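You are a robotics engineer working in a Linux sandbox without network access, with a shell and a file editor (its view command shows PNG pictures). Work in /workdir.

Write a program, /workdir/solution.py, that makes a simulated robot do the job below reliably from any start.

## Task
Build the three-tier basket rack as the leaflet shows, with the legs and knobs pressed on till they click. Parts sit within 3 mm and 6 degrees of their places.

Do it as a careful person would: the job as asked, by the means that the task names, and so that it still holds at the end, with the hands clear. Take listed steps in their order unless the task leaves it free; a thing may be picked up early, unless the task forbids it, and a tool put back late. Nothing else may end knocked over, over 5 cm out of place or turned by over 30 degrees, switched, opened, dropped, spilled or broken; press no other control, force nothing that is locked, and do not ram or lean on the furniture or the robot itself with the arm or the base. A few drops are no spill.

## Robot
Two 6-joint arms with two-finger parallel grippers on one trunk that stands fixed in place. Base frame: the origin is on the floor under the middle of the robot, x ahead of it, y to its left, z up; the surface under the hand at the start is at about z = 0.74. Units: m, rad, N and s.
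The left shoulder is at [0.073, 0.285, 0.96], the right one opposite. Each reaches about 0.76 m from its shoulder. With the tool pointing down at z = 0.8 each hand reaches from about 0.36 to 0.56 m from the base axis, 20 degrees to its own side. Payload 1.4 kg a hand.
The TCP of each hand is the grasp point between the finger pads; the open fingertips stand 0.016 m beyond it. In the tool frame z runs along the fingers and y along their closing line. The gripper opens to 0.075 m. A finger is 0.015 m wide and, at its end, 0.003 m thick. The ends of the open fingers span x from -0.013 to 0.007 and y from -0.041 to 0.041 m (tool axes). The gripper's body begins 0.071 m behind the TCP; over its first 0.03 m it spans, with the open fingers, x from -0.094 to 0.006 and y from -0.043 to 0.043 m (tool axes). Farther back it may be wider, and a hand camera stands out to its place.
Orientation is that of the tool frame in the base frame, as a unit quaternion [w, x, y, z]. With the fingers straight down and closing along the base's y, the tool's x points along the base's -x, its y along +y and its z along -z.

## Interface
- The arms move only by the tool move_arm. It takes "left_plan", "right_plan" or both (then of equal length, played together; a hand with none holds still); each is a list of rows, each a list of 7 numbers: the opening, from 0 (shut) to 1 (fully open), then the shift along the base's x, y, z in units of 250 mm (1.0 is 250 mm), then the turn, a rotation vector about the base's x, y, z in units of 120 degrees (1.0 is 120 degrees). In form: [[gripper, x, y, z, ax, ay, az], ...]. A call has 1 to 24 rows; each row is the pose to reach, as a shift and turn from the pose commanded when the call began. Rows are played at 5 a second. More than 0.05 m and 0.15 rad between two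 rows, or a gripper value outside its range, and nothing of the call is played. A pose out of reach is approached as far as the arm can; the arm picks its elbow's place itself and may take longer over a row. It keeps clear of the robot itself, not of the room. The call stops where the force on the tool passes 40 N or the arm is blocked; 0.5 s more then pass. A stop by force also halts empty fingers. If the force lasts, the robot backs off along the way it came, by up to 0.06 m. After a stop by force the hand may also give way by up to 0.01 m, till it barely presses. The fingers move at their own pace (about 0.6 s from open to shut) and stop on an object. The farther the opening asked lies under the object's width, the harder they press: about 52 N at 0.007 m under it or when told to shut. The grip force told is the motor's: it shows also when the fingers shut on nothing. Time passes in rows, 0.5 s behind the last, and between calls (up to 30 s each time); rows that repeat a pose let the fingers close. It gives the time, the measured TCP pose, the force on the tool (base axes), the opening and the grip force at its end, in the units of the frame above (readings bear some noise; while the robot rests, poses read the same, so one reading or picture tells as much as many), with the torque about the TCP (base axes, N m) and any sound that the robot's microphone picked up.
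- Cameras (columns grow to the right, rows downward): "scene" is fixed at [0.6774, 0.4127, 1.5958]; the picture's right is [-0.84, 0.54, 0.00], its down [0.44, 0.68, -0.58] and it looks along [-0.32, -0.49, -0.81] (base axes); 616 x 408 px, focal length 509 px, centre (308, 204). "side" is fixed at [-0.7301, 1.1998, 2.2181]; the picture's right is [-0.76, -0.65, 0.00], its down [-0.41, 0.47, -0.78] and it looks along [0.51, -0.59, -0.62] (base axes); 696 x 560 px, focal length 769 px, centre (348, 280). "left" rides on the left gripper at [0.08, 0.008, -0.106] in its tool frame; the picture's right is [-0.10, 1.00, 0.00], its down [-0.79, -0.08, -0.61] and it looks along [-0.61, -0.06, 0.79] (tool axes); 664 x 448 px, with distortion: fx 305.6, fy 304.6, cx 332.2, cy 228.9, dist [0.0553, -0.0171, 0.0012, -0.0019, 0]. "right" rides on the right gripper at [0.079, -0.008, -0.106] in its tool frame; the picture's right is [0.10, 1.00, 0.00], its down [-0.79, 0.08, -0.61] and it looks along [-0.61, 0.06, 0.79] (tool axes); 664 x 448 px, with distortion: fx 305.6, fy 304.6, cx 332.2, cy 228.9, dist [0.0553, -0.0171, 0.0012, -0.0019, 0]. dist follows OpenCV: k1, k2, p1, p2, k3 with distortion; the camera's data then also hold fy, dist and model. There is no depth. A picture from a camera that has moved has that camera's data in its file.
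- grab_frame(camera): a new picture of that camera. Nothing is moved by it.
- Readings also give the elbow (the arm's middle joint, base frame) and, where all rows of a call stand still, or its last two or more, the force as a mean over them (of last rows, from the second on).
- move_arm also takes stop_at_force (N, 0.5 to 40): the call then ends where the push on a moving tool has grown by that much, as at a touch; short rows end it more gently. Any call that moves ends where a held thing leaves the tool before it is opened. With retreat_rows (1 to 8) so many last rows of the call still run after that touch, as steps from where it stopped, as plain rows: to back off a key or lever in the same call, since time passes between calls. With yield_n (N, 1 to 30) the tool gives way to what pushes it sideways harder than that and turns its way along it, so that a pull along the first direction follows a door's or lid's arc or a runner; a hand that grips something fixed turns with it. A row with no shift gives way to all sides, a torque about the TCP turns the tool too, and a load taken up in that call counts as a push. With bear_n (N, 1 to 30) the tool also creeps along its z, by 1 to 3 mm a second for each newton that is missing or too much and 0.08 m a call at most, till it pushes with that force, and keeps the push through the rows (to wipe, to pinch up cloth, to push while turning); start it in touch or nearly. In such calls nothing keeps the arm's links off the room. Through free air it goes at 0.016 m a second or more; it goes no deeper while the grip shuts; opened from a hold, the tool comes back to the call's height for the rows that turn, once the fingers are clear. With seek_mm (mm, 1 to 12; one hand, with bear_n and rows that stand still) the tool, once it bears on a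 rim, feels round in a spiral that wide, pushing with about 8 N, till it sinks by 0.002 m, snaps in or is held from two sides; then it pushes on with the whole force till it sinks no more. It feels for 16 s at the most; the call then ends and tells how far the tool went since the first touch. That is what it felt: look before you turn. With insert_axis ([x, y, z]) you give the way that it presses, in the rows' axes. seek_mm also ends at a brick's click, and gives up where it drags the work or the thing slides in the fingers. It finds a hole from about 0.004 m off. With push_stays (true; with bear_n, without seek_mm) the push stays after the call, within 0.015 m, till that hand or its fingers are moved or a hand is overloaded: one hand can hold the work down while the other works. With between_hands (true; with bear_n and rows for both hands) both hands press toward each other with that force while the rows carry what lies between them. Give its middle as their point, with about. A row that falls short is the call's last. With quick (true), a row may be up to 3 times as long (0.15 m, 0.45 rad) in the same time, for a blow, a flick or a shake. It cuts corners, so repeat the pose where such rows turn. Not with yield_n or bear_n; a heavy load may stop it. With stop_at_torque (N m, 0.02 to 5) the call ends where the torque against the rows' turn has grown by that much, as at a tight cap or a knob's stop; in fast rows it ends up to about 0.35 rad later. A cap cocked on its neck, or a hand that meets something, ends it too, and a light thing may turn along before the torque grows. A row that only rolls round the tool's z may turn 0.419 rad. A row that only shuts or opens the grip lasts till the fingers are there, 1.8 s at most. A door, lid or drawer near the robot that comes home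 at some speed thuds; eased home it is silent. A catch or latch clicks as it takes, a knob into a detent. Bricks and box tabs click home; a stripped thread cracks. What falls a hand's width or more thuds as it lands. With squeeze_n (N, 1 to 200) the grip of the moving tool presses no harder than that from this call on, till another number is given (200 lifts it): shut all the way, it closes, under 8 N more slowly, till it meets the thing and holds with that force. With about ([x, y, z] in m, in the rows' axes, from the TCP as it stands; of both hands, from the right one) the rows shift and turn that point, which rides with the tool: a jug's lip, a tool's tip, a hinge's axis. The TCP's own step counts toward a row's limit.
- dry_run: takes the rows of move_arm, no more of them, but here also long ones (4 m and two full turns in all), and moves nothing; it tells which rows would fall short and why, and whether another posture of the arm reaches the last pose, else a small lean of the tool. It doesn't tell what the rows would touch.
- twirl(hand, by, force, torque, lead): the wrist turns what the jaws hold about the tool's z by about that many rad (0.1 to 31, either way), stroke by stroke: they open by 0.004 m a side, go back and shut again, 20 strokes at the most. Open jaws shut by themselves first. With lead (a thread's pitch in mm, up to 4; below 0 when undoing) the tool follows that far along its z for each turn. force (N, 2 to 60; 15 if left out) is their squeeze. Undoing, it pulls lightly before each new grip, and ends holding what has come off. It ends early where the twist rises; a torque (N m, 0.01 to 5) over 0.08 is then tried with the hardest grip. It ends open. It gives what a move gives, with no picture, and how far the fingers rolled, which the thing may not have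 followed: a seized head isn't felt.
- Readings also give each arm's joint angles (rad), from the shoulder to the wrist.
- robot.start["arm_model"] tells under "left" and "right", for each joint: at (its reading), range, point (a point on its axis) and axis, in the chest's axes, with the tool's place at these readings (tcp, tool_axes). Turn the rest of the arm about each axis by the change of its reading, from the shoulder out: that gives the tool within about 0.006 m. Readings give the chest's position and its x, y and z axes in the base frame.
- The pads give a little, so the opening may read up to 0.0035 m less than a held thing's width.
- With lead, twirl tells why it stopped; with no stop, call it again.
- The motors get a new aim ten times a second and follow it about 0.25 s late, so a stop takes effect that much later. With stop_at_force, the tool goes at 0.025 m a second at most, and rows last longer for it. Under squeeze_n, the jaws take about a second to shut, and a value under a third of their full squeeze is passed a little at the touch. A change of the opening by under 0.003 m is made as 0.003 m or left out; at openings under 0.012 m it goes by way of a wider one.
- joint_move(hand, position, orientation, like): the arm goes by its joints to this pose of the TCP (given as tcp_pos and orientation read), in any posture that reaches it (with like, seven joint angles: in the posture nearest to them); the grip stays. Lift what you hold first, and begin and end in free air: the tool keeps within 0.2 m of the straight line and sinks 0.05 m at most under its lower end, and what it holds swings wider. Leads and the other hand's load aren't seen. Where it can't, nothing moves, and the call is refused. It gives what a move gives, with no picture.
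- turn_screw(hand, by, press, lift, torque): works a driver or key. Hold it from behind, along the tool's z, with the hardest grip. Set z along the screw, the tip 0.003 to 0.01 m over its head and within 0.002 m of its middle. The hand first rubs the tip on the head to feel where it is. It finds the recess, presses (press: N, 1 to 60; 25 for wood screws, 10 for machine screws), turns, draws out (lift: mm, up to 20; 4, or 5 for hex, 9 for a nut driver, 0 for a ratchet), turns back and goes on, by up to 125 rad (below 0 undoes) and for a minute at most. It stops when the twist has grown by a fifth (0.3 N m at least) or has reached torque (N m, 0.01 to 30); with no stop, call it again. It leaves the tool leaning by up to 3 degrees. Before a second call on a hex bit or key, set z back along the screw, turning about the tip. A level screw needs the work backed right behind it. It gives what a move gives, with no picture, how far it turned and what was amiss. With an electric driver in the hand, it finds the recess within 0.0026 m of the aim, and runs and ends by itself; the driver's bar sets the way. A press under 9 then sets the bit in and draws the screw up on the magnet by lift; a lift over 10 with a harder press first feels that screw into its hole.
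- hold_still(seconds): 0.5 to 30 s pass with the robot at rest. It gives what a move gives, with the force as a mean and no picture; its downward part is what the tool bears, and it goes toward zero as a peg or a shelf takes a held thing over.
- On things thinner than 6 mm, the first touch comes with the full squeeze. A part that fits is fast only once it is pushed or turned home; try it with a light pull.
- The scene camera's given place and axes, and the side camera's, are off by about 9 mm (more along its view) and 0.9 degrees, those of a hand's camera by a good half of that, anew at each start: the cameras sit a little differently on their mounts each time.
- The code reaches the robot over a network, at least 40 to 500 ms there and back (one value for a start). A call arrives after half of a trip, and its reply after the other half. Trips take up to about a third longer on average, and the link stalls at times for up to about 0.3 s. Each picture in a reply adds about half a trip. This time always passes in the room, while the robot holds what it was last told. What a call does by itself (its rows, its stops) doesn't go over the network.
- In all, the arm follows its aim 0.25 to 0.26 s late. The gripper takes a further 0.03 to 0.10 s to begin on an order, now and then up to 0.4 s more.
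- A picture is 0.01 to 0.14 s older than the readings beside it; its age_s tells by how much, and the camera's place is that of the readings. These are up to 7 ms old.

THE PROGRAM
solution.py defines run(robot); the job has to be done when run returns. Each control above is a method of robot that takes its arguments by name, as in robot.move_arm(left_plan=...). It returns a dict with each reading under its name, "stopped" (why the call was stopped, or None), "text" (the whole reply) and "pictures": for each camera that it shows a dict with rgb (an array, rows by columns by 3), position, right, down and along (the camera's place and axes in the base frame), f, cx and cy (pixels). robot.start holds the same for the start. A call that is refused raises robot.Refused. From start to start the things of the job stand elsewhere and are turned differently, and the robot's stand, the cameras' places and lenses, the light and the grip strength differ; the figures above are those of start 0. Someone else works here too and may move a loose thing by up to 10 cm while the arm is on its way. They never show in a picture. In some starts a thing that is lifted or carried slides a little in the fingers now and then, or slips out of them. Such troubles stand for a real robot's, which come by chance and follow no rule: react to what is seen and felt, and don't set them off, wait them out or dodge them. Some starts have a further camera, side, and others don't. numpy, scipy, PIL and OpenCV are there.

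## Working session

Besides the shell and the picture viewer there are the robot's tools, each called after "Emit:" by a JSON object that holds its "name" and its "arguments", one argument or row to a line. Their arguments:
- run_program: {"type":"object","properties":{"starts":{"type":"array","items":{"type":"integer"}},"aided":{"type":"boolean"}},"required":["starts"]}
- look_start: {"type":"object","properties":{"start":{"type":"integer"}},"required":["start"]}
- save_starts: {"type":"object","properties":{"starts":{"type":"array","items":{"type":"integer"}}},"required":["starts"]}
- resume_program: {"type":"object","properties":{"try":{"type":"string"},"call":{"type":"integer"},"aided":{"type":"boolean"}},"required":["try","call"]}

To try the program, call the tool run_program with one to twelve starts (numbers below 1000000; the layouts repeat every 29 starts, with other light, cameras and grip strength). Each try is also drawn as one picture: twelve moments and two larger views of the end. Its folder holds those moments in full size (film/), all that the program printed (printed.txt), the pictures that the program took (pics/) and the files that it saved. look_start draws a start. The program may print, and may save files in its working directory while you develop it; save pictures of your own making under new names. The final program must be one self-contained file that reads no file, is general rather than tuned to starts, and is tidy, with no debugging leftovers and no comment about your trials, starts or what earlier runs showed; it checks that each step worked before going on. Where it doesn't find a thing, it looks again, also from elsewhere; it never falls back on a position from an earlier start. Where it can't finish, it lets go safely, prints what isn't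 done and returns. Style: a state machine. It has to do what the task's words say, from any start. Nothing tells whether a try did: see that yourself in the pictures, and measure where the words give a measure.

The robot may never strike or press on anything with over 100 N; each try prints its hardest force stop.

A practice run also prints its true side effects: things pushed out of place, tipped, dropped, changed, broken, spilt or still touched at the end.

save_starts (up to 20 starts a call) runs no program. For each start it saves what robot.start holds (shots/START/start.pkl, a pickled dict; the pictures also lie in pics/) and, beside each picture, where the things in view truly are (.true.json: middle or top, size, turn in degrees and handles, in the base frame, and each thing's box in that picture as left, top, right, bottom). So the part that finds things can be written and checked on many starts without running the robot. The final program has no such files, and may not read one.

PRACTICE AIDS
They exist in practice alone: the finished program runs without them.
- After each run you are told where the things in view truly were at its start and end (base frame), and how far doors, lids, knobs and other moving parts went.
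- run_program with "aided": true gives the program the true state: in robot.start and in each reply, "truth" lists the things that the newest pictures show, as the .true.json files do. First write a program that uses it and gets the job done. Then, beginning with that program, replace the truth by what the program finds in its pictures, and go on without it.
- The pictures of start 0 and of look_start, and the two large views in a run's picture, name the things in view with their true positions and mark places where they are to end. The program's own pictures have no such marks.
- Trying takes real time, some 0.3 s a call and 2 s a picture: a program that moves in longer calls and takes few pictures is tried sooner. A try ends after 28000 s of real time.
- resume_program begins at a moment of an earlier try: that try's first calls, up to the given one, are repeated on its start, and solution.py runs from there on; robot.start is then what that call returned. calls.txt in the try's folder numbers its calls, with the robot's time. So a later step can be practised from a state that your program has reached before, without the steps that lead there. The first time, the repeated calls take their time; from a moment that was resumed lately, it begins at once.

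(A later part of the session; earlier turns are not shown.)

Emit:
{"name": "run_program", "arguments": {
  "starts": [205,206,207,208,209,210,211,212,213,214,215,226]
}}

```text
start 205: the program ran to its end; ended at 1389 s after 573 calls; force stops 0; side effects: none; picture: runs/037_start205/film.png
truly, at the start (base frame, m): rack basket middle [0.457, -0.136, 0.767], turned 88.0 degrees; basket divider middle [0.345, -0.47, 0.771], turned -82.0 degrees; rack basket middle [0.512, 0.221, 0.767], turned 94.0 degrees; basket divider middle [0.381, -0.464, 0.771], turned -82.0 degrees; rack basket middle [0.643, -0.442, 0.767], turned 49.0 degrees; basket divider middle [0.417, -0.459, 0.771], turned -82.0 degrees; cutlery cup middle [0.463, 0.047, 0.762], turned 32.0 degrees; cutlery cup middle [0.316, -0.223, 0.762], turned 80.0 degrees; rack leg middle [0.291, 0.3, 0.75], turned -146.0 degrees; rack leg middle [0.325, 0.192, 0.75], turned 83.0 degrees; rack leg middle [0.324, -0.042, 0.75], turned -29.0 degrees; rack leg middle [0.342, 0.094, 0.75], turned 143.0 degrees; rack leg middle [0.442, 0.391, 0.75], turned 96.0 degrees; rack leg middle [0.253, 0.183, 0.75], turned -140.0 degrees; rack leg middle [0.326, -0.118, 0.75], turned 150.0 degrees; rack leg middle [0.638, -0.135, 0.75], turned 3.0 degrees
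truly, at the end (base frame, m): rack basket middle [0.469, -0.046, 0.767], turned 89.0 degrees; basket divider middle [0.47, -0.046, 0.769], turned -1.0 degrees; rack basket middle [0.469, -0.047, 0.869], turned 89.0 degrees; basket divider middle [0.468, -0.046, 0.871], turned -1.0 degrees; rack basket middle [0.468, -0.047, 0.971], turned 89.0 degrees; basket divider middle [0.468, -0.047, 0.973], turned -1.0 degrees; cutlery cup middle [0.468, 0.062, 0.966], turned 179.0 degrees; cutlery cup middle [0.466, -0.156, 0.966], turned -1.0 degrees; rack leg middle [0.527, -0.138, 0.92], turned -71.0 degrees; rack leg middle [0.528, -0.137, 0.818], turned 129.0 degrees; rack leg middle [0.41, 0.045, 0.92], turned -129.0 degrees; rack leg middle [0.411, 0.045, 0.818], turned -122.0 degrees; rack leg middle [0.531, 0.043, 0.818], turned 147.0 degrees; rack leg middle [0.53, 0.042, 0.92], turned -53.0 degrees; rack leg middle [0.407, -0.135, 0.92], turned -128.0 degrees; rack leg middle [0.408, -0.135, 0.818], turned -159.0 degrees
the leg can't be made out where it was
there is no room to grip the leg that way
there is no room to grip the leg that way
test of a false fit
the leg has slid in the fingers
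test of a false fit
the leg has slid in the fingers
The rack is built.
calls 573 sim 1388.8 cpu 136 real 2450

start 206: the program ran to its end; ended at 1375 s after 578 calls; force stops 0; side effects: none; picture: runs/037_start206/film.png
truly, at the start (base frame, m): rack basket middle [0.439, -0.182, 0.767], turned 77.0 degrees; basket divider middle [0.342, -0.5, 0.771], turned -88.0 degrees; rack basket middle [0.546, 0.152, 0.767], turned -136.0 degrees; basket divider middle [0.378, -0.499, 0.771], turned -88.0 degrees; rack basket middle [0.557, -0.438, 0.767], turned -71.0 degrees; basket divider middle [0.414, -0.497, 0.771], turned -88.0 degrees; cutlery cup middle [0.302, 0.206, 0.762], turned 22.0 degrees; cutlery cup middle [0.295, -0.302, 0.762], turned 146.0 degrees; rack leg middle [0.25, -0.085, 0.75], turned -91.0 degrees; rack leg middle [0.642, -0.139, 0.75], turned -128.0 degrees; rack leg middle [0.238, -0.165, 0.75], turned -167.0 degrees; rack leg middle [0.311, -0.166, 0.75], turned 73.0 degrees; rack leg middle [0.345, 0.072, 0.75], turned 12.0 degrees; rack leg middle [0.353, -0.002, 0.75], turned 159.0 degrees; rack leg middle [0.376, 0.153, 0.75], turned -104.0 degrees; rack leg middle [0.312, -0.091, 0.75], turned 7.0 degrees
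truly, at the end (base frame, m): rack basket middle [0.462, -0.088, 0.767], turned 82.0 degrees; basket divider middle [0.462, -0.088, 0.769], turned -8.0 degrees; rack basket middle [0.462, -0.087, 0.869], turned 82.0 degrees; basket divider middle [0.462, -0.087, 0.871], turned -8.0 degrees; rack basket middle [0.462, -0.087, 0.971], turned -98.0 degrees; basket divider middle [0.462, -0.087, 0.973], turned -9.0 degrees; cutlery cup middle [0.446, -0.195, 0.966], turned -8.0 degrees; cutlery cup middle [0.477, 0.021, 0.966], turned 172.0 degrees; rack leg middle [0.508, -0.185, 0.92], turned 14.0 degrees; rack leg middle [0.39, -0.167, 0.92], turned 44.0 degrees; rack leg middle [0.416, 0.011, 0.92], turned -49.0 degrees; rack leg middle [0.416, 0.01, 0.818], turned -134.0 degrees; rack leg middle [0.535, -0.007, 0.92], turned 152.0 degrees; rack leg middle [0.39, -0.168, 0.818], turned 140.0 degrees; rack leg middle [0.535, -0.008, 0.818], turned 151.0 degrees; rack leg middle [0.508, -0.186, 0.818], turned 100.0 degrees
test of a false fit
the leg has slid in the fingers
test of a false fit
the knob has slid in the fingers
The rack is built.
calls 578 sim 1374.6 cpu 129 real 2457

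start 207: the program ran to its end; ended at 1263 s after 577 calls; force stops 0; side effects: none; picture: runs/037_start207/film.png
truly, at the start (base frame, m): rack basket middle [0.46, -0.1, 0.767], turned -90.0 degrees; basket divider middle [0.283, -0.438, 0.771], turned -77.0 degrees; rack basket middle [0.573, 0.165, 0.767], turned -72.0 degrees; basket divider middle [0.318, -0.43, 0.771], turned -77.0 degrees; rack basket middle [0.663, -0.413, 0.767], turned 54.0 degrees; basket divider middle [0.354, -0.422, 0.771], turned -77.0 degrees; cutlery cup middle [0.274, -0.048, 0.762], turned -44.0 degrees; cutlery cup middle [0.422, 0.048, 0.762], turned -91.0 degrees; rack leg middle [0.452, 0.322, 0.75], turned 142.0 degrees; rack leg middle [0.368, 0.026, 0.75], turned -102.0 degrees; rack leg middle [0.401, 0.23, 0.75], turned 162.0 degrees; rack leg middle [0.43, 0.132, 0.75], turned 75.0 degrees; rack leg middle [0.329, 0.049, 0.75], turned 64.0 degrees; rack leg middle [0.322, 0.116, 0.75], turned 27.0 degrees; rack leg middle [0.345, -0.123, 0.75], turned -101.0 degrees; rack leg middle [0.263, 0.201, 0.75], turned 28.0 degrees
truly, at the end (base frame, m): rack basket middle [0.437, -0.087, 0.767], turned -100.0 degrees; basket divider middle [0.437, -0.087, 0.973], turned -10.0 degrees; rack basket middle [0.437, -0.088, 0.869], turned -100.0 degrees; basket divider middle [0.437, -0.088, 0.871], turned -10.0 degrees; rack basket middle [0.437, -0.088, 0.971], turned 80.0 degrees; basket divider middle [0.438, -0.087, 0.769], turned -10.0 degrees; cutlery cup middle [0.454, 0.02, 0.966], turned 170.0 degrees; cutlery cup middle [0.419, -0.196, 0.966], turned -10.0 degrees; rack leg middle [0.363, -0.167, 0.92], turned 121.0 degrees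; rack leg middle [0.482, -0.186, 0.818], turned 114.0 degrees; rack leg middle [0.393, 0.011, 0.92], turned -41.0 degrees; rack leg middle [0.511, -0.009, 0.92], turned 137.0 degrees; rack leg middle [0.393, 0.012, 0.818], turned 150.0 degrees; rack leg middle [0.363, -0.166, 0.818], turned 111.0 degrees; rack leg middle [0.481, -0.186, 0.92], turned -148.0 degrees; rack leg middle [0.511, -0.008, 0.818], turned 152.0 degrees
the cup can't be made out where it was
test of a false fit
the leg has slid in the fingers
test of a false fit
the basket has slid in the fingers
The rack is built.
calls 577 sim 1262.5 cpu 159 real 2350

start 208: the program ran to its end; ended at 1389 s after 661 calls; force stops 0; side effects: none; picture: runs/037_start208/film.png
truly, at the start (base frame, m): rack basket middle [0.518, -0.16, 0.767], turned -87.0 degrees; basket divider middle [0.361, -0.437, 0.771], turned -82.0 degrees; rack basket middle [0.611, 0.179, 0.767], turned -92.0 degrees; basket divider middle [0.397, -0.432, 0.771], turned -82.0 degrees; rack basket middle [0.612, -0.483, 0.767], turned 175.0 degrees; basket divider middle [0.432, -0.427, 0.771], turned -82.0 degrees; cutlery cup middle [0.385, -0.251, 0.762], turned -43.0 degrees; cutlery cup middle [0.669, -0.212, 0.762], turned -135.0 degrees; rack leg middle [0.43, 0.146, 0.75], turned 172.0 degrees; rack leg middle [0.41, -0.005, 0.75], turned -160.0 degrees; rack leg middle [0.346, -0.159, 0.75], turned 44.0 degrees; rack leg middle [0.459, 0.253, 0.75], turned 128.0 degrees; rack leg middle [0.353, 0.203, 0.75], turned -6.0 degrees; rack leg middle [0.657, -0.061, 0.75], turned 10.0 degrees; rack leg middle [0.365, 0.309, 0.75], turned -16.0 degrees; rack leg middle [0.465, 0.072, 0.75],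 turned -17.0 degrees
truly, at the end (base frame, m): rack basket middle [0.46, -0.068, 0.767], turned -88.0 degrees; basket divider middle [0.46, -0.068, 0.769], turned 2.0 degrees; rack basket middle [0.46, -0.068, 0.869], turned -88.0 degrees; basket divider middle [0.46, -0.069, 0.871], turned 2.0 degrees; rack basket middle [0.46, -0.069, 0.971], turned -88.0 degrees; basket divider middle [0.46, -0.068, 0.973], turned 2.0 degrees; cutlery cup middle [0.455, 0.041, 0.966], turned -178.0 degrees; cutlery cup middle [0.464, -0.178, 0.966], turned 2.0 degrees; rack leg middle [0.523, -0.156, 0.92], turned -168.0 degrees; rack leg middle [0.403, -0.16, 0.818], turned 143.0 degrees; rack leg middle [0.403, -0.16, 0.92], turned 47.0 degrees; rack leg middle [0.397, 0.02, 0.92], turned -47.0 degrees; rack leg middle [0.517, 0.024, 0.92], turned 150.0 degrees; rack leg middle [0.523, -0.156, 0.818], turned -117.0 degrees; rack leg middle [0.397, 0.02, 0.818], turned 143.0 degrees; rack leg middle [0.517, 0.024, 0.818], turned 123.0 degrees
there is no room to grip the leg that way
the basket can't be made out where it was
test of a false fit
the leg has slid in the fingers
test of a false fit
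the leg has slid in the fingers
The rack is built.
calls 661 sim 1389.3 cpu 133 real 2496

start 209: the program ran to its end; ended at 1526 s after 600 calls; force stops 0; side effects: none; picture: runs/037_start209/film.png
truly, at the start (base frame, m): rack basket middle [0.51, -0.2, 0.767], turned -90.0 degrees; basket divider middle [0.328, -0.517, 0.771], turned -92.0 degrees; rack basket middle [0.607, 0.028, 0.767], turned -96.0 degrees; basket divider middle [0.364, -0.519, 0.771], turned -92.0 degrees; rack basket middle [0.514, -0.548, 0.767], turned 91.0 degrees; basket divider middle [0.4, -0.52, 0.771], turned -92.0 degrees; cutlery cup middle [0.495, 0.186, 0.762], turned 81.0 degrees; cutlery cup middle [0.65, -0.398, 0.762], turned -34.0 degrees; rack leg middle [0.309, -0.099, 0.75], turned 82.0 degrees; rack leg middle [0.459, -0.038, 0.75], turned 33.0 degrees; rack leg middle [0.419, 0.134, 0.75], turned -59.0 degrees; rack leg middle [0.378, 0.053, 0.75], turned -176.0 degrees; rack leg middle [0.549, 0.191, 0.75], turned -90.0 degrees; rack leg middle [0.362, 0.217, 0.75], turned -78.0 degrees; rack leg middle [0.385, -0.046, 0.75], turned 7.0 degrees; rack leg middle [0.383, -0.282, 0.75], turned -53.0 degrees
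truly, at the end (base frame, m): rack basket middle [0.434, -0.074, 0.767], turned -90.0 degrees; basket divider middle [0.434, -0.074, 0.769], turned 0.0 degrees; rack basket middle [0.433, -0.074, 0.869], turned -90.0 degrees; basket divider middle [0.434, -0.074, 0.871], turned 0.0 degrees; rack basket middle [0.433, -0.075, 0.971], turned 90.0 degrees; basket divider middle [0.434, -0.075, 0.973], turned 0.0 degrees; cutlery cup middle [0.432, 0.034, 0.966], turned 180.0 degrees; cutlery cup middle [0.434, -0.184, 0.966], turned 0.0 degrees; rack leg middle [0.493, -0.165, 0.92], turned 111.0 degrees; rack leg middle [0.494, 0.015, 0.92], turned 140.0 degrees; rack leg middle [0.374, 0.016, 0.92], turned 23.0 degrees; rack leg middle [0.494, 0.016, 0.818], turned 160.0 degrees; rack leg middle [0.373, -0.164, 0.92], turned -39.0 degrees; rack leg middle [0.373, -0.164, 0.818], turned 121.0 degrees; rack leg middle [0.374, 0.016, 0.818], turned -86.0 degrees; rack leg middle [0.493, -0.164, 0.818], turned -162.0 degrees
the divider has slid in the fingers
the leg in the fingers can't be made out
test of a false fit
the leg has slid in the fingers
test of a false fit
the cup has slid in the fingers
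The rack is built.
calls 600 sim 1525.4 cpu 137 real 2605

start 210: the program ran to its end; ended at 1378 s after 640 calls; force stops 0; side effects: none; picture: runs/037_start210/film.png
truly, at the start (base frame, m): rack basket middle [0.495, -0.077, 0.767], turned -92.0 degrees; basket divider middle [0.275, -0.368, 0.771], turned -97.0 degrees; rack basket middle [0.635, 0.246, 0.767], turned -18.0 degrees; basket divider middle [0.311, -0.372, 0.771], turned -97.0 degrees; rack basket middle [0.576, -0.34, 0.767], turned -68.0 degrees; basket divider middle [0.347, -0.377, 0.771], turned -97.0 degrees; cutlery cup middle [0.495, 0.074, 0.762], turned -172.0 degrees; cutlery cup middle [0.347, -0.114, 0.762], turned -106.0 degrees; rack leg middle [0.268, 0.226, 0.75], turned 138.0 degrees; rack leg middle [0.312, 0.325, 0.75], turned 6.0 degrees; rack leg middle [0.322, 0.104, 0.75], turned 103.0 degrees; rack leg middle [0.609, 0.001, 0.75], turned 12.0 degrees; rack leg middle [0.276, 0.038, 0.75], turned -87.0 degrees; rack leg middle [0.437, 0.163, 0.75], turned 87.0 degrees; rack leg middle [0.339, 0.217, 0.75], turned 70.0 degrees; rack leg middle [0.438, 0.337, 0.75], turned 69.0 degrees
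truly, at the end (base frame, m): rack basket middle [0.461, -0.062, 0.767], turned -90.0 degrees; basket divider middle [0.462, -0.063, 0.973], turned 0.0 degrees; rack basket middle [0.461, -0.062, 0.869], turned -90.0 degrees; basket divider middle [0.462, -0.063, 0.769], turned 0.0 degrees; rack basket middle [0.462, -0.062, 0.971], turned -90.0 degrees; basket divider middle [0.461, -0.063, 0.871], turned 0.0 degrees; cutlery cup middle [0.462, 0.047, 0.966], turned 180.0 degrees; cutlery cup middle [0.462, -0.171, 0.966], turned 0.0 degrees; rack leg middle [0.522, 0.027, 0.92], turned -21.0 degrees; rack leg middle [0.401, -0.152, 0.818], turned 127.0 degrees; rack leg middle [0.401, -0.152, 0.92], turned 120.0 degrees; rack leg middle [0.521, -0.153, 0.92], turned 170.0 degrees; rack leg middle [0.402, 0.028, 0.818], turned 138.0 degrees; rack leg middle [0.521, -0.153, 0.818], turned 130.0 degrees; rack leg middle [0.522, 0.027, 0.818], turned 150.0 degrees; rack leg middle [0.402, 0.028, 0.92], turned 13.0 degrees
the knob can't be made out where it was
test of a false fit
the basket has slid in the fingers
test of a false fit
the leg has slid in the fingers
the leg can't be made out where it was
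The rack is built.
calls 640 sim 1377.7 cpu 134 real 2438

start 211: the program ran to its end; ended at 1454 s after 674 calls; force stops 0; side effects: none; picture: runs/037_start211/film.png
truly, at the start (base frame, m): rack basket middle [0.519, -0.078, 0.767], turned 89.0 degrees; basket divider middle [0.391, -0.469, 0.771], turned -100.0 degrees; rack basket middle [0.636, 0.155, 0.767], turned -85.0 degrees; basket divider middle [0.426, -0.475, 0.771], turned -100.0 degrees; rack basket middle [0.731, -0.453, 0.767], turned 88.0 degrees; basket divider middle [0.462, -0.482, 0.771], turned -100.0 degrees; cutlery cup middle [0.679, -0.125, 0.762], turned -6.0 degrees; cutlery cup middle [0.389, -0.156, 0.762], turned -90.0 degrees; rack leg middle [0.435, 0.294, 0.75], turned -137.0 degrees; rack leg middle [0.473, 0.15, 0.75], turned 77.0 degrees; rack leg middle [0.366, -0.004, 0.75], turned -170.0 degrees; rack leg middle [0.467, -0.316, 0.75], turned -74.0 degrees; rack leg middle [0.695, 0.014, 0.75], turned -143.0 degrees; rack leg middle [0.367, 0.108, 0.75], turned 52.0 degrees; rack leg middle [0.408, -0.083, 0.75], turned -103.0 degrees; rack leg middle [0.495, 0.226, 0.75], turned 179.0 degrees
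truly, at the end (base frame, m): rack basket middle [0.446, -0.054, 0.767], turned 90.0 degrees; basket divider middle [0.446, -0.054, 0.769], turned 1.0 degrees; rack basket middle [0.445, -0.055, 0.869], turned -90.0 degrees; basket divider middle [0.446, -0.055, 0.871], turned 0.0 degrees; rack basket middle [0.445, -0.055, 0.971], turned 90.0 degrees; basket divider middle [0.445, -0.055, 0.973], turned 1.0 degrees; cutlery cup middle [0.444, 0.054, 0.966], turned -180.0 degrees; cutlery cup middle [0.447, -0.165, 0.966], turned 0.0 degrees; rack leg middle [0.506, -0.144, 0.92], turned -68.0 degrees; rack leg middle [0.506, -0.144, 0.818], turned 129.0 degrees; rack leg middle [0.385, 0.035, 0.818], turned -152.0 degrees; rack leg middle [0.385, 0.035, 0.92], turned -126.0 degrees; rack leg middle [0.386, -0.145, 0.818], turned 81.0 degrees; rack leg middle [0.505, 0.036, 0.818], turned 152.0 degrees; rack leg middle [0.386, -0.145, 0.92], turned 53.0 degrees; rack leg middle [0.505, 0.036, 0.92], turned 133.0 degrees
the basket can't be made out where it was
the leg has slid in the fingers
the leg has slid in the fingers
test of a false fit
the leg has slid in the fingers
test of a false fit
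the leg has slid in the fingers
there is no room to grip the basket that way
The rack is built.
calls 674 sim 1453.7 cpu 174 real 2560

start 212: the program ran to its end; ended at 1395 s after 668 calls; force stops 0; side effects: none; picture: runs/037_start212/film.png
truly, at the start (base frame, m): rack basket middle [0.606, -0.154, 0.767], turned -179.0 degrees; basket divider middle [0.347, -0.332, 0.771], turned -92.0 degrees; rack basket middle [0.576, 0.146, 0.767], turned -103.0 degrees; basket divider middle [0.383, -0.333, 0.771], turned -92.0 degrees; rack basket middle [0.613, -0.397, 0.767], turned 121.0 degrees; basket divider middle [0.419, -0.335, 0.771], turned -92.0 degrees; cutlery cup middle [0.416, 0.056, 0.762], turned -170.0 degrees; cutlery cup middle [0.337, -0.046, 0.762], turned -146.0 degrees; rack leg middle [0.342, 0.435, 0.75], turned -169.0 degrees; rack leg middle [0.418, 0.129, 0.75], turned 171.0 degrees; rack leg middle [0.343, 0.194, 0.75], turned 34.0 degrees; rack leg middle [0.297, -0.105, 0.75], turned 141.0 degrees; rack leg middle [0.411, 0.298, 0.75], turned -49.0 degrees; rack leg middle [0.322, 0.328, 0.75], turned 18.0 degrees; rack leg middle [0.649, -0.028, 0.75], turned 174.0 degrees; rack leg middle [0.427, -0.037, 0.75], turned -178.0 degrees
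truly, at the end (base frame, m): rack basket middle [0.434, -0.063, 0.767], turned 87.0 degrees; basket divider middle [0.434, -0.063, 0.769], turned -3.0 degrees; rack basket middle [0.434, -0.064, 0.869], turned -93.0 degrees; basket divider middle [0.434, -0.064, 0.871], turned -4.0 degrees; rack basket middle [0.434, -0.063, 0.971], turned 86.0 degrees; basket divider middle [0.433, -0.063, 0.973], turned 176.0 degrees; cutlery cup middle [0.426, -0.172, 0.966], turned -4.0 degrees; cutlery cup middle [0.442, 0.046, 0.966], turned 176.0 degrees; rack leg middle [0.368, -0.15, 0.818], turned 119.0 degrees; rack leg middle [0.379, 0.03, 0.818], turned -135.0 degrees; rack leg middle [0.368, -0.15, 0.92], turned 95.0 degrees; rack leg middle [0.488, -0.157, 0.818], turned 116.0 degrees; rack leg middle [0.499, 0.023, 0.92], turned 127.0 degrees; rack leg middle [0.499, 0.023, 0.818], turned 149.0 degrees; rack leg middle [0.379, 0.03, 0.92], turned 56.0 degrees; rack leg middle [0.488, -0.157, 0.92], turned 95.0 degrees
there is no room to grip the leg that way
test of a false fit
the leg has slid in the fingers
the leg has slid in the fingers
test of a false fit
the knob has slid in the fingers
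The rack is built.
calls 668 sim 1395.0 cpu 127 real 2508

start 213: the program ran to its end; ended at 1336 s after 604 calls; force stops 0; side effects: none; picture: runs/037_start213/film.png
truly, at the start (base frame, m): rack basket middle [0.527, -0.052, 0.767], turned -89.0 degrees; basket divider middle [0.342, -0.374, 0.771], turned -96.0 degrees; rack basket middle [0.48, 0.409, 0.767], turned 93.0 degrees; basket divider middle [0.378, -0.378, 0.771], turned -96.0 degrees; rack basket middle [0.644, -0.328, 0.767], turned 86.0 degrees; basket divider middle [0.414, -0.382, 0.771], turned -96.0 degrees; cutlery cup middle [0.327, 0.001, 0.762], turned -122.0 degrees; cutlery cup middle [0.67, 0.1, 0.762], turned -99.0 degrees; rack leg middle [0.342, 0.339, 0.75], turned -144.0 degrees; rack leg middle [0.331, 0.156, 0.75], turned 5.0 degrees; rack leg middle [0.43, -0.23, 0.75], turned -67.0 degrees; rack leg middle [0.47, 0.089, 0.75], turned -130.0 degrees; rack leg middle [0.547, 0.114, 0.75], turned -140.0 degrees; rack leg middle [0.369, 0.417, 0.75], turned -91.0 degrees; rack leg middle [0.416, 0.241, 0.75], turned -112.0 degrees; rack leg middle [0.489, 0.198, 0.75], turned -142.0 degrees
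truly, at the end (base frame, m): rack basket middle [0.45, -0.035, 0.767], turned -90.0 degrees; basket divider middle [0.45, -0.036, 0.769], turned 1.0 degrees; rack basket middle [0.45, -0.035, 0.869], turned 91.0 degrees; basket divider middle [0.45, -0.036, 0.871], turned 1.0 degrees; rack basket middle [0.45, -0.036, 0.971], turned 91.0 degrees; basket divider middle [0.449, -0.036, 0.973], turned 1.0 degrees; cutlery cup middle [0.451, -0.145, 0.966], turned 1.0 degrees; cutlery cup middle [0.449, 0.073, 0.966], turned -179.0 degrees; rack leg middle [0.511, -0.125, 0.92], turned 113.0 degrees; rack leg middle [0.391, -0.126, 0.818], turned 161.0 degrees; rack leg middle [0.389, 0.054, 0.92], turned -128.0 degrees; rack leg middle [0.389, 0.054, 0.818], turned 160.0 degrees; rack leg middle [0.511, -0.125, 0.818], turned -61.0 degrees; rack leg middle [0.509, 0.055, 0.92], turned 151.0 degrees; rack leg middle [0.509, 0.055, 0.818], turned 150.0 degrees; rack leg middle [0.391, -0.126, 0.92], turned -59.0 degrees
there is no room to grip the leg that way
test of a false fit
the leg has slid in the fingers
test of a false fit
the cup has slid in the fingers
The rack is built.
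calls 604 sim 1336.3 cpu 129 real 2420

start 214: the program ran to its end; ended at 1575 s after 721 calls; force stops 0; side effects: none; picture: runs/037_start214/film.png
truly, at the start (base frame, m): rack basket middle [0.664, -0.159, 0.767], turned 7.0 degrees; basket divider middle [0.432, -0.435, 0.771], turned -99.0 degrees; rack basket middle [0.665, 0.178, 0.767], turned -93.0 degrees; basket divider middle [0.468, -0.441, 0.771], turned -99.0 degrees; rack basket middle [0.66, -0.409, 0.767], turned -106.0 degrees; basket divider middle [0.503, -0.447, 0.771], turned -99.0 degrees; cutlery cup middle [0.445, -0.018, 0.762], turned 91.0 degrees; cutlery cup middle [0.515, 0.102, 0.762], turned -39.0 degrees; rack leg middle [0.383, 0.072, 0.75], turned -34.0 degrees; rack leg middle [0.418, 0.163, 0.75], turned 152.0 degrees; rack leg middle [0.536, -0.028, 0.75], turned -163.0 degrees; rack leg middle [0.47, -0.145, 0.75], turned -24.0 degrees; rack leg middle [0.695, 0.016, 0.75], turned 149.0 degrees; rack leg middle [0.375, 0.226, 0.75], turned -167.0 degrees; rack leg middle [0.521, 0.184, 0.75], turned 22.0 degrees; rack leg middle [0.505, -0.214, 0.75], turned 34.0 degrees
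truly, at the end (base frame, m): rack basket middle [0.432, -0.016, 0.767], turned 90.0 degrees; basket divider middle [0.432, -0.016, 0.769], turned 0.0 degrees; rack basket middle [0.432, -0.017, 0.869], turned -90.0 degrees; basket divider middle [0.432, -0.017, 0.871], turned 0.0 degrees; rack basket middle [0.432, -0.017, 0.971], turned -90.0 degrees; basket divider middle [0.433, -0.016, 0.973], turned 0.0 degrees; cutlery cup middle [0.431, -0.126, 0.966], turned 0.0 degrees; cutlery cup middle [0.433, 0.093, 0.966], turned 180.0 degrees; rack leg middle [0.372, 0.074, 0.818], turned -116.0 degrees; rack leg middle [0.373, 0.074, 0.92], turned -42.0 degrees; rack leg middle [0.492, 0.073, 0.818], turned -146.0 degrees; rack leg middle [0.491, -0.107, 0.818], turned -129.0 degrees; rack leg middle [0.493, 0.073, 0.92], turned -34.0 degrees; rack leg middle [0.371, -0.106, 0.818], turned -29.0 degrees; rack leg middle [0.371, -0.106, 0.92], turned -99.0 degrees; rack leg middle [0.491, -0.107, 0.92], turned 46.0 degrees
test of a false fit
the leg has slid in the fingers
the leg can't be made out where it was
test of a false fit
the cup has slid in the fingers
The rack is built.
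calls 721 sim 1575.0 cpu 171 real 2756

start 215: the program ran to its end; ended at 1526 s after 590 calls; force stops 0; side effects: none; picture: runs/037_start215/film.png
truly, at the start (base frame, m): rack basket middle [0.516, -0.242, 0.767], turned 3.0 degrees; basket divider middle [0.314, -0.46, 0.771], turned -90.0 degrees; rack basket middle [0.523, 0.096, 0.767], turned -101.0 degrees; basket divider middle [0.35, -0.46, 0.771], turned -90.0 degrees; rack basket middle [0.549, -0.47, 0.767], turned -3.0 degrees; basket divider middle [0.386, -0.46, 0.771], turned -90.0 degrees; cutlery cup middle [0.363, 0.038, 0.762], turned 112.0 degrees; cutlery cup middle [0.338, -0.197, 0.762], turned 162.0 degrees; rack leg middle [0.259, -0.107, 0.75], turned -109.0 degrees; rack leg middle [0.495, 0.306, 0.75], turned 73.0 degrees; rack leg middle [0.586, -0.089, 0.75], turned -126.0 degrees; rack leg middle [0.347, -0.097, 0.75], turned -42.0 degrees; rack leg middle [0.327, -0.035, 0.75], turned -164.0 degrees; rack leg middle [0.364, 0.286, 0.75], turned -136.0 degrees; rack leg middle [0.351, 0.187, 0.75], turned -150.0 degrees; rack leg middle [0.423, 0.266, 0.75], turned 86.0 degrees
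truly, at the end (base frame, m): rack basket middle [0.464, -0.117, 0.767], turned 80.0 degrees; basket divider middle [0.464, -0.117, 0.769], turned -10.0 degrees; rack basket middle [0.464, -0.118, 0.869], turned -100.0 degrees; basket divider middle [0.464, -0.118, 0.871], turned -10.0 degrees; rack basket middle [0.465, -0.118, 0.971], turned 80.0 degrees; basket divider middle [0.465, -0.118, 0.973], turned -10.0 degrees; cutlery cup middle [0.446, -0.226, 0.966], turned -10.0 degrees; cutlery cup middle [0.484, -0.011, 0.966], turned 170.0 degrees; rack leg middle [0.421, -0.019, 0.92], turned 129.0 degrees; rack leg middle [0.421, -0.018, 0.818], turned 146.0 degrees; rack leg middle [0.507, -0.216, 0.818], turned -156.0 degrees; rack leg middle [0.39, -0.196, 0.92], turned 110.0 degrees; rack leg middle [0.539, -0.04, 0.92], turned 138.0 degrees; rack leg middle [0.389, -0.195, 0.818], turned 119.0 degrees; rack leg middle [0.508, -0.217, 0.92], turned 100.0 degrees; rack leg middle [0.539, -0.039, 0.818], turned 142.0 degrees
test of a false fit
the leg has slid in the fingers
test of a false fit
the basket has slid in the fingers
The rack is built.
calls 590 sim 1525.4 cpu 152 real 2603

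start 226: the program ran to its end; ended at 2052 s after 827 calls; force stops 0; side effects: none; picture: runs/037_start226/film.png
truly, at the start (base frame, m): rack basket middle [0.559, -0.059, 0.767], turned 178.0 degrees; basket divider middle [0.414, -0.41, 0.771], turned -90.0 degrees; rack basket middle [0.576, 0.244, 0.767], turned 174.0 degrees; basket divider middle [0.45, -0.41, 0.771], turned -90.0 degrees; rack basket middle [0.617, -0.369, 0.767], turned 107.0 degrees; basket divider middle [0.486, -0.41, 0.771], turned -90.0 degrees; cutlery cup middle [0.413, 0.167, 0.762], turned 150.0 degrees; cutlery cup middle [0.392, -0.015, 0.762], turned 106.0 degrees; rack leg middle [0.348, 0.109, 0.75], turned 91.0 degrees; rack leg middle [0.719, 0.084, 0.75], turned 165.0 degrees; rack leg middle [0.624, 0.073, 0.75], turned -127.0 degrees; rack leg middle [0.42, 0.334, 0.75], turned 56.0 degrees; rack leg middle [0.539, 0.071, 0.75], turned 2.0 degrees; rack leg middle [0.742, -0.064, 0.75], turned -101.0 degrees; rack leg middle [0.562, -0.164, 0.75], turned -79.0 degrees; rack leg middle [0.438, 0.071, 0.75], turned -20.0 degrees
truly, at the end (base frame, m): rack basket middle [0.454, -0.073, 0.767], turned -89.0 degrees; basket divider middle [0.454, -0.073, 0.769], turned 1.0 degrees; rack basket middle [0.453, -0.073, 0.869], turned 91.0 degrees; basket divider middle [0.452, -0.073, 0.871], turned 1.0 degrees; rack basket middle [0.607, -0.379, 0.767], turned 92.0 degrees; basket divider middle [0.485, -0.41, 0.771], turned -90.0 degrees; cutlery cup middle [0.413, 0.167, 0.762], turned 150.0 degrees; cutlery cup middle [0.549, -0.533, 0.762], turned -96.0 degrees; rack leg middle [0.514, -0.162, 0.92], turned 9.0 degrees; rack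 leg middle [0.747, 0.062, 0.75], turned 39.0 degrees; rack leg middle [0.515, -0.162, 0.818], turned -107.0 degrees; rack leg middle [0.392, 0.016, 0.818], turned 139.0 degrees; rack leg middle [0.395, -0.164, 0.818], turned 129.0 degrees; rack leg middle [0.512, 0.018, 0.92], turned 131.0 degrees; rack leg middle [0.512, 0.018, 0.818], turned 119.0 degrees; rack leg middle [0.392, 0.016, 0.92], turned 56.0 degrees
the leg can't be made out where it was
something lies under the leg
something lies under the basket
something lies under the basket
something lies under the basket
the green basket isn't where it was
the green basket isn't where it was
the green basket isn't where it was
test of a false fit
the leg has slid in the fingers
the leg can't be made out where it was
test of a false fit
the leg has slid in the fingers
the leg has slid in the fingers
there is no way to bring a white leg to its place
there is no way to bring a white leg to its place
there is no way to bring a white leg to its place
there is no way to bring a white leg to its place
there is no way to bring a white leg to its place
there is no way to bring a white leg to its place
there is no way to bring a white leg to its place
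there is no way to bring a white leg to its place
there is no way to bring a white leg to its place
there is no way to bring a white leg to its place
there is no way to bring a white leg to its place
there is no way to bring a white leg to its place
there is no way to bring a white leg to its place
there is no way to bring a white leg to its place
there is no way to bring a white leg to its place
Not done: white leg, red basket, white divider, black knob, black knob, black knob, black knob, blue cup, blue cup
calls 827 sim 2052.2 cpu 266 real 3107
```

```bash
cd /workdir; ls; ls snaps | tail; wc -l src/*.py; cat lg.sh; cat pl.sh; ls runs/037_start226
```

```text
armdata.pkl
armdata2.pkl
build.py
cal5.py
d1.py
d2.py
d3.py
d4.py
d5.py
dimfit.py
dv.py
e1.py
e2.py
e3.py
e4.py
e5.py
e6.py
e7.py
ed.py
legt.py
lg.sh
lint.py
mont.py
mounts.pkl
old
old_x
pics
pl.sh
plan29.py
runs
shots
sim.py
snap.sh
snaps
solution.py
sp.sh
src
start0
sv.py
t1.py
t10.py
t11.py
t12.py
t13.py
t14.py
t15.py
t16.py
t17.py
t18.py
t2.py
t20.py
t21.py
t22.py
t23.py
t24.py
t3.py
t30.py
t31.py
t32.py
t33.py
t34.py
t35.py
t36.py
t37.py
t38.py
t4.py
t40.py
t41.py
t42.py
t43.py
t44.py
t45.py
t5.py
t6.py
t7.py
t8.py
t9.py
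tmp
113818_before028.tgz
131747_before029.tgz
143708_before030.tgz
155839_before031.tgz
171039_before032.tgz
181200_before_tidy.tgz
181510_before033.tgz
192027_before034.tgz
201949_final035.tgz
solution_final035.py
   130 src/a_geom.py
   150 src/b_shape.py
   142 src/c_parts.py
   309 src/d_vision.py
   218 src/e_arm.py
   129 src/f_kinds.py
   236 src/g_find.py
   133 src/h_world.py
   341 src/i_plan.py
   246 src/j_rig.py
   271 src/k_scout.py
   428 src/l_hands.py
   547 src/m_job.py
   210 src/z_dev.py
  3490 total
#!/bin/bash
# lg.sh RUN [from-call] [to-call]
awk -v a=${2:-0} -v b=${3:-99999} '{n=substr($1,2)+0} n>=a && n<=b' runs/$1*/log.txt | grep -v "  sag \|STATE \|blocking \[\]" | sed 's/array//g; s/  */ /g; s/\[ /[/g; s/ [0-9]*c\]/]/' | cut -c1-${W:-190}
#!/bin/bash
# pl.sh RUN from to : plans and troubles only
awk -v a=${2:-0} -v b=${3:-99999} '{n=substr($1,2)+0} n>=a && n<=b' runs/$1/log.txt | grep -E "PLAN|RAKE|PRINT|site|missing|raked" | sed 's/array//g; s/  */ /g; s/\[ /[/g; s/ [0-9]*s [0-9]*c\]/]/; s/grasp.*//; s/PLAN //; s/white //; s/\. / /g; s/\.\]/]/g; s/-> pass.*->/-> P ->/; s/stopped in row.*//' | awk '/missing/{m++; next} {if(m) print "   searches x" m; m=0; print}' | cut -c1-120
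calls.txt
dev
film
film.png
log.txt
pics
printed.txt
solution.py
```

```bash
cd /workdir; wc -l runs/037_start226/log.txt; cut -c1-170 runs/037_start226/printed.txt | head -80
```

```text
916 runs/037_start226/log.txt
the leg can't be made out where it was
something lies under the leg
something lies under the basket
something lies under the basket
something lies under the basket
the green basket isn't where it was
the green basket isn't where it was
the green basket isn't where it was
test of a false fit
the leg has slid in the fingers
the leg can't be made out where it was
test of a false fit
the leg has slid in the fingers
the leg has slid in the fingers
there is no way to bring a white leg to its place
there is no way to bring a white leg to its place
there is no way to bring a white leg to its place
there is no way to bring a white leg to its place
there is no way to bring a white leg to its place
there is no way to bring a white leg to its place
there is no way to bring a white leg to its place
there is no way to bring a white leg to its place
there is no way to bring a white leg to its place
there is no way to bring a white leg to its place
there is no way to bring a white leg to its place
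there is no way to bring a white leg to its place
there is no way to bring a white leg to its place
there is no way to bring a white leg to its place
there is no way to bring a white leg to its place
Not done: white leg, red basket, white divider, black knob, black knob, black knob, black knob, blue cup, blue cup
calls 827 sim 2052.2 cpu 266 real 3107
```

```bash
cd /workdir; ./pl.sh 037_start226 0 9999 | head -120
```

```text
[24] site [0.46 -0.08] 90.0
[24] black knob r c0.5 at[483 -188 762] tilt0 -> spot r c0.5 at[461 -287 762] tilt0 
[37] leg l c0.8 at[527 60 759] tilt18 -> spot l c1.0 at[444 216 759] tilt18 
[52] PRINT the leg can't be made out where it was
   searches x1
[56] site [0.46 -0.08] 90.0
[56] RAKE leg [632 62] l c3.3 at[650 55 758] tilt29 roll95 pull60 beyond26
[63] raked [7.91 -1.86 9.23 -0.61 -1.91 0.3 ] [6 -2.6 -1.2]
   searches x1
[69] site [0.46 -0.08] 90.0
[69] red basket r c0.5 at[591 -293 772] tilt18 -> spot r c0.5 at[604 -298 772] tilt18 
[84] site [0.46 -0.08] 90.0
[84] RAKE knob [742 -162] r c3.9 at[758 -159 756] tilt50 roll98 pull60 beyond28
[89] raked [6.51 1.1 11.42 0.39 -2.24 -0.25] [5.9 2.3 -1.1]
   searches x1
[96] site [0.46 -0.08] 90.0
[96] RAKE leg [728 72] l c5.3 at[708 106 757] tilt47 roll68 pull60 beyond32
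[102] raked [0.49 -0.44 0.84 -0.01 -0.15 0 ] [-11.7 5.2 3.7]
   searches x2
[110] site [0.46 -0.08] 90.0
[110] black knob r c1.1 at[690 -176 758] tilt45 -> spot r c1.2 at[378 -285 758] tilt45 
[124] site [0.46 -0.08] 90.0
[124] leg l c1.5 at[595 72 760] tilt13 -> spot l c1.0 at[534 119 760] tilt9 
[138] PRINT something lies under the leg
[138] leg l c0.0 at[536 120 774] tilt14 -> spot l c0.7 at[546 92 758] tilt14 
[147] site [0.46 -0.08] 90.0
[147] RAKE leg [726 10] l c6.9 at[701 43 765] tilt53 roll-33 pull16 beyond32
[153] raked [3.17 -5.99 12.28 -1.19 -1.73 -0.75] [2.6 -2 -0.5]
   searches x2
[162] site [0.46 -0.08] 90.0
[162] RAKE leg [727 15] l c6.4 at[698 0 756] tilt47 roll-99 pull35 beyond28
[168] raked [4.24 -3.15 11.67 -0.94 -1.62 -0.47] [5.5 -2.7 -2.3]
   searches x2
[179] site [0.46 -0.08] 90.0
[179] RAKE leg [731 11] l c7.9 at[701 1 754] tilt53 roll-89 pull16 beyond25
[186] raked [3.17 -6.43 15.09 -1.18 -1.61 -0.9 ] [13.1 -6 -5.4]
   searches x2
[195] site [0.46 -0.08] 90.0
[195] RAKE leg [732 16] l c8.5 at[700 -3 763] tilt56 roll-100 pull35 beyond32
[202] raked [2.92 -6.23 12.95 -0.95 -1.52 -0.92] [11.8 -4.9 -3.6]
   searches x2
[210] site [0.46 -0.08] 90.0
[210] RAKE leg [735 19] l c9.6 at[704 4 754] tilt53 roll-89 pull16 beyond28
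[215] raked [1.31 -2.24 6.76 -0.35 -0.94 -0.11] [7.5 -3.4 -3.4]
   searches x2
[224] site [0.46 -0.08] 90.0
[224] RAKE leg [734 23] l c10.5 at[702 3 755] tilt53 roll-100 pull16 beyond32
[231] raked [1.69 -2.72 4.9 -0.53 -0.93 -0.25] [1.6 -1.2 -2.7]
   searches x2
[239] site [0.46 -0.08] 90.0
[239] yellow basket l c0.5 at[496 250 773] tilt0 -> spot l c0.5 at[518 235 773] tilt0 
[254] site [0.46 -0.08] 90.0
[254] blue cup r c0.4 at[417 -19 768] tilt9 -> spot r c0.5 at[526 -541 768] tilt9 
[271] site [0.46 -0.08] 90.0
[271] green basket r c0.5 at[476 -66 772] tilt9 -> spot r c0.5 at[457 17 772] tilt9 
[284] PRINT something lies under the basket
[284] green basket r c0.0 at[457 14 790] tilt10 -> spot r c1.2 at[455 17 772] tilt9 
[289] PRINT something lies under the basket
[289] green basket r c0.0 at[456 15 786] tilt10 -> spot r c2.2 at[455 18 772] tilt8 
[294] PRINT something lies under the basket
[294] green basket r c0.0 at[455 16 788] tilt9 -> P -> spot l c0.4 at[457 17 772] tilt9 
[312] RAKE leg [735 29] l c5.7 at[703 9 756] tilt50 roll95 pull60 beyond32
[318] raked [1.44 0.23 0.24 -0.1 -0.3 -0.1 ] [2.4 -0.5 -1.5]
[320] RAKE leg [750 -78] r c5.3 at[760 -75 761] tilt62 roll89 pull35 beyond22
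[328] raked [3.09 1.07 8.87 0.54 -1.23 0.32] [8.1 2.4 -4 ]
   searches x2
[336] RAKE leg [751 -78] r c5.3 at[760 -75 761] tilt62 roll-87 pull35 beyond22
[342] raked [2.64 2.04 8.98 0.37 -1.36 0.26] [3 0.3 -1.5]
   searches x2
[351] RAKE leg [731 -77] r c4.5 at[732 -77 756] tilt47 roll-96 pull60 beyond11
[357] raked [6.53 1.97 12.62 0.88 -2.32 0.19] [8.1 3.1 -2.6]
   searches x1
[362] RAKE leg [675 -80] r c3.5 at[693 -74 758] tilt35 roll97 pull60 beyond27
[368] raked [5.31 1.38 7.95 0.61 -1.47 -0.19] [9.5 3.9 -2.6]
   searches x1
[375] RAKE leg [636 -86] r c3.3 at[656 -78 758] tilt26 roll-95 pull60 beyond27
[380] raked [4.42 1.53 6.04 0.56 -1.2 0.21] [-1.3 -2.9 0.3]
   searches x2
[391] divider r c0.3 at[415 -417 784] tilt9 -> SEAT r c0.3 at[456 -78 782] tilt9 
[421] leg r c1.4 at[588 -111 757] tilt36 -> SEAT r c2.7 at[514 -162 839] tilt54 
[431] PRINT the green basket isn't where it was
[435] leg r c0.0 at[290 -348 1070] tilt11 -> SEAT r c2.4 at[516 -163 838] tilt53 
[442] PRINT the green basket isn't where it was
[446] leg r c0.0 at[290 -348 1069] tilt10 -> SEAT r c2.4 at[516 -163 837] tilt53 
[450] PRINT the green basket isn't where it was
[454] leg r c0.0 at[291 -348 1070] tilt11 -> spot r c1.0 at[484 115 757] tilt37 
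[462] leg r c0.7 at[528 -190 760] tilt9 -> P -> SEAT l c0.3 at[518 12 832] tilt27 
[491] leg l c1.3 at[578 124 760] tilt10 -> P -> SEAT r c0.2 at[518 -168 832] tilt18 
[510] PRINT test of a false fit
[512] PRINT the leg has slid in the fingers
[512] leg r c0.0 at[292 -346 1067] tilt11 -> spot r c0.1 at[426 -236 805] tilt3 
[519] PRINT the leg can't be made out where it was
[519] leg r c0.7 at[426 -236 760] tilt9 -> P -> SEAT l c0.8 at[518 -166 831] tilt54 
[547] leg l c0.9 at[450 253 760] tilt27 -> SEAT l c1.2 at[397 -162 834] tilt63 
[568] leg l c1.1 at[431 326 760] tilt27 -> SEAT l c1.3 at[394 15 814] tilt63 
[587] black knob l c0.9 at[358 -164 762] tilt18 -> spot l c0.6 at[403 272 762] tilt18 
[603] yellow basket l c0.8 at[519 231 771] tilt27 -> SEAT l c0.6 at[457 12 872] tilt27 
[627] divider r c0.4 at[451 -419 784] tilt18 -> SEAT r c0.3 at[459 -79 883] tilt18 
[654] leg l c0.7 at[520 131 760] tilt9 -> P -> SEAT r c0.3 at[519 -170 934] tilt18 
[677] PRINT test of a false fit
[679] PRINT the leg has slid in the fingers
[679] leg r c0.0 at[290 -347 1069] tilt11 -> spot r c0.2 at[501 -244 802] tilt12 
[681] PRINT the leg has slid in the fingers
[681] leg r c0.0 at[501 -245 822] tilt11 -> spot r c0.2 at[586 -232 792] tilt19 
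[688] leg r c0.5 at[582 -235 790] tilt36 -> SEAT r c0.4 at[517 9 933] tilt36 
[703] leg l c0.8 at[355 102 759] tilt18 -> P -> SEAT r c0.6 at[515 -171 942] tilt27 
[731] leg r c0.9 at[430 70 760] tilt9 -> P -> SEAT l c0.3 at[399 9 934] tilt18 
[761] PRINT there is no way to bring a leg to its place
   searches x3
[771] PRINT there is no way to bring a leg to its place
   searches x2
[775] PRINT there is no way to bring a leg to its place
   searches x2
[781] PRINT there is no way to bring a leg to its place
   searches x2
[785] PRINT there is no way to bring a leg to its place
   searches x2
[789] PRINT there is no way to bring a leg to its place
   searches x2
[793] PRINT there is no way to bring a leg to its place
```

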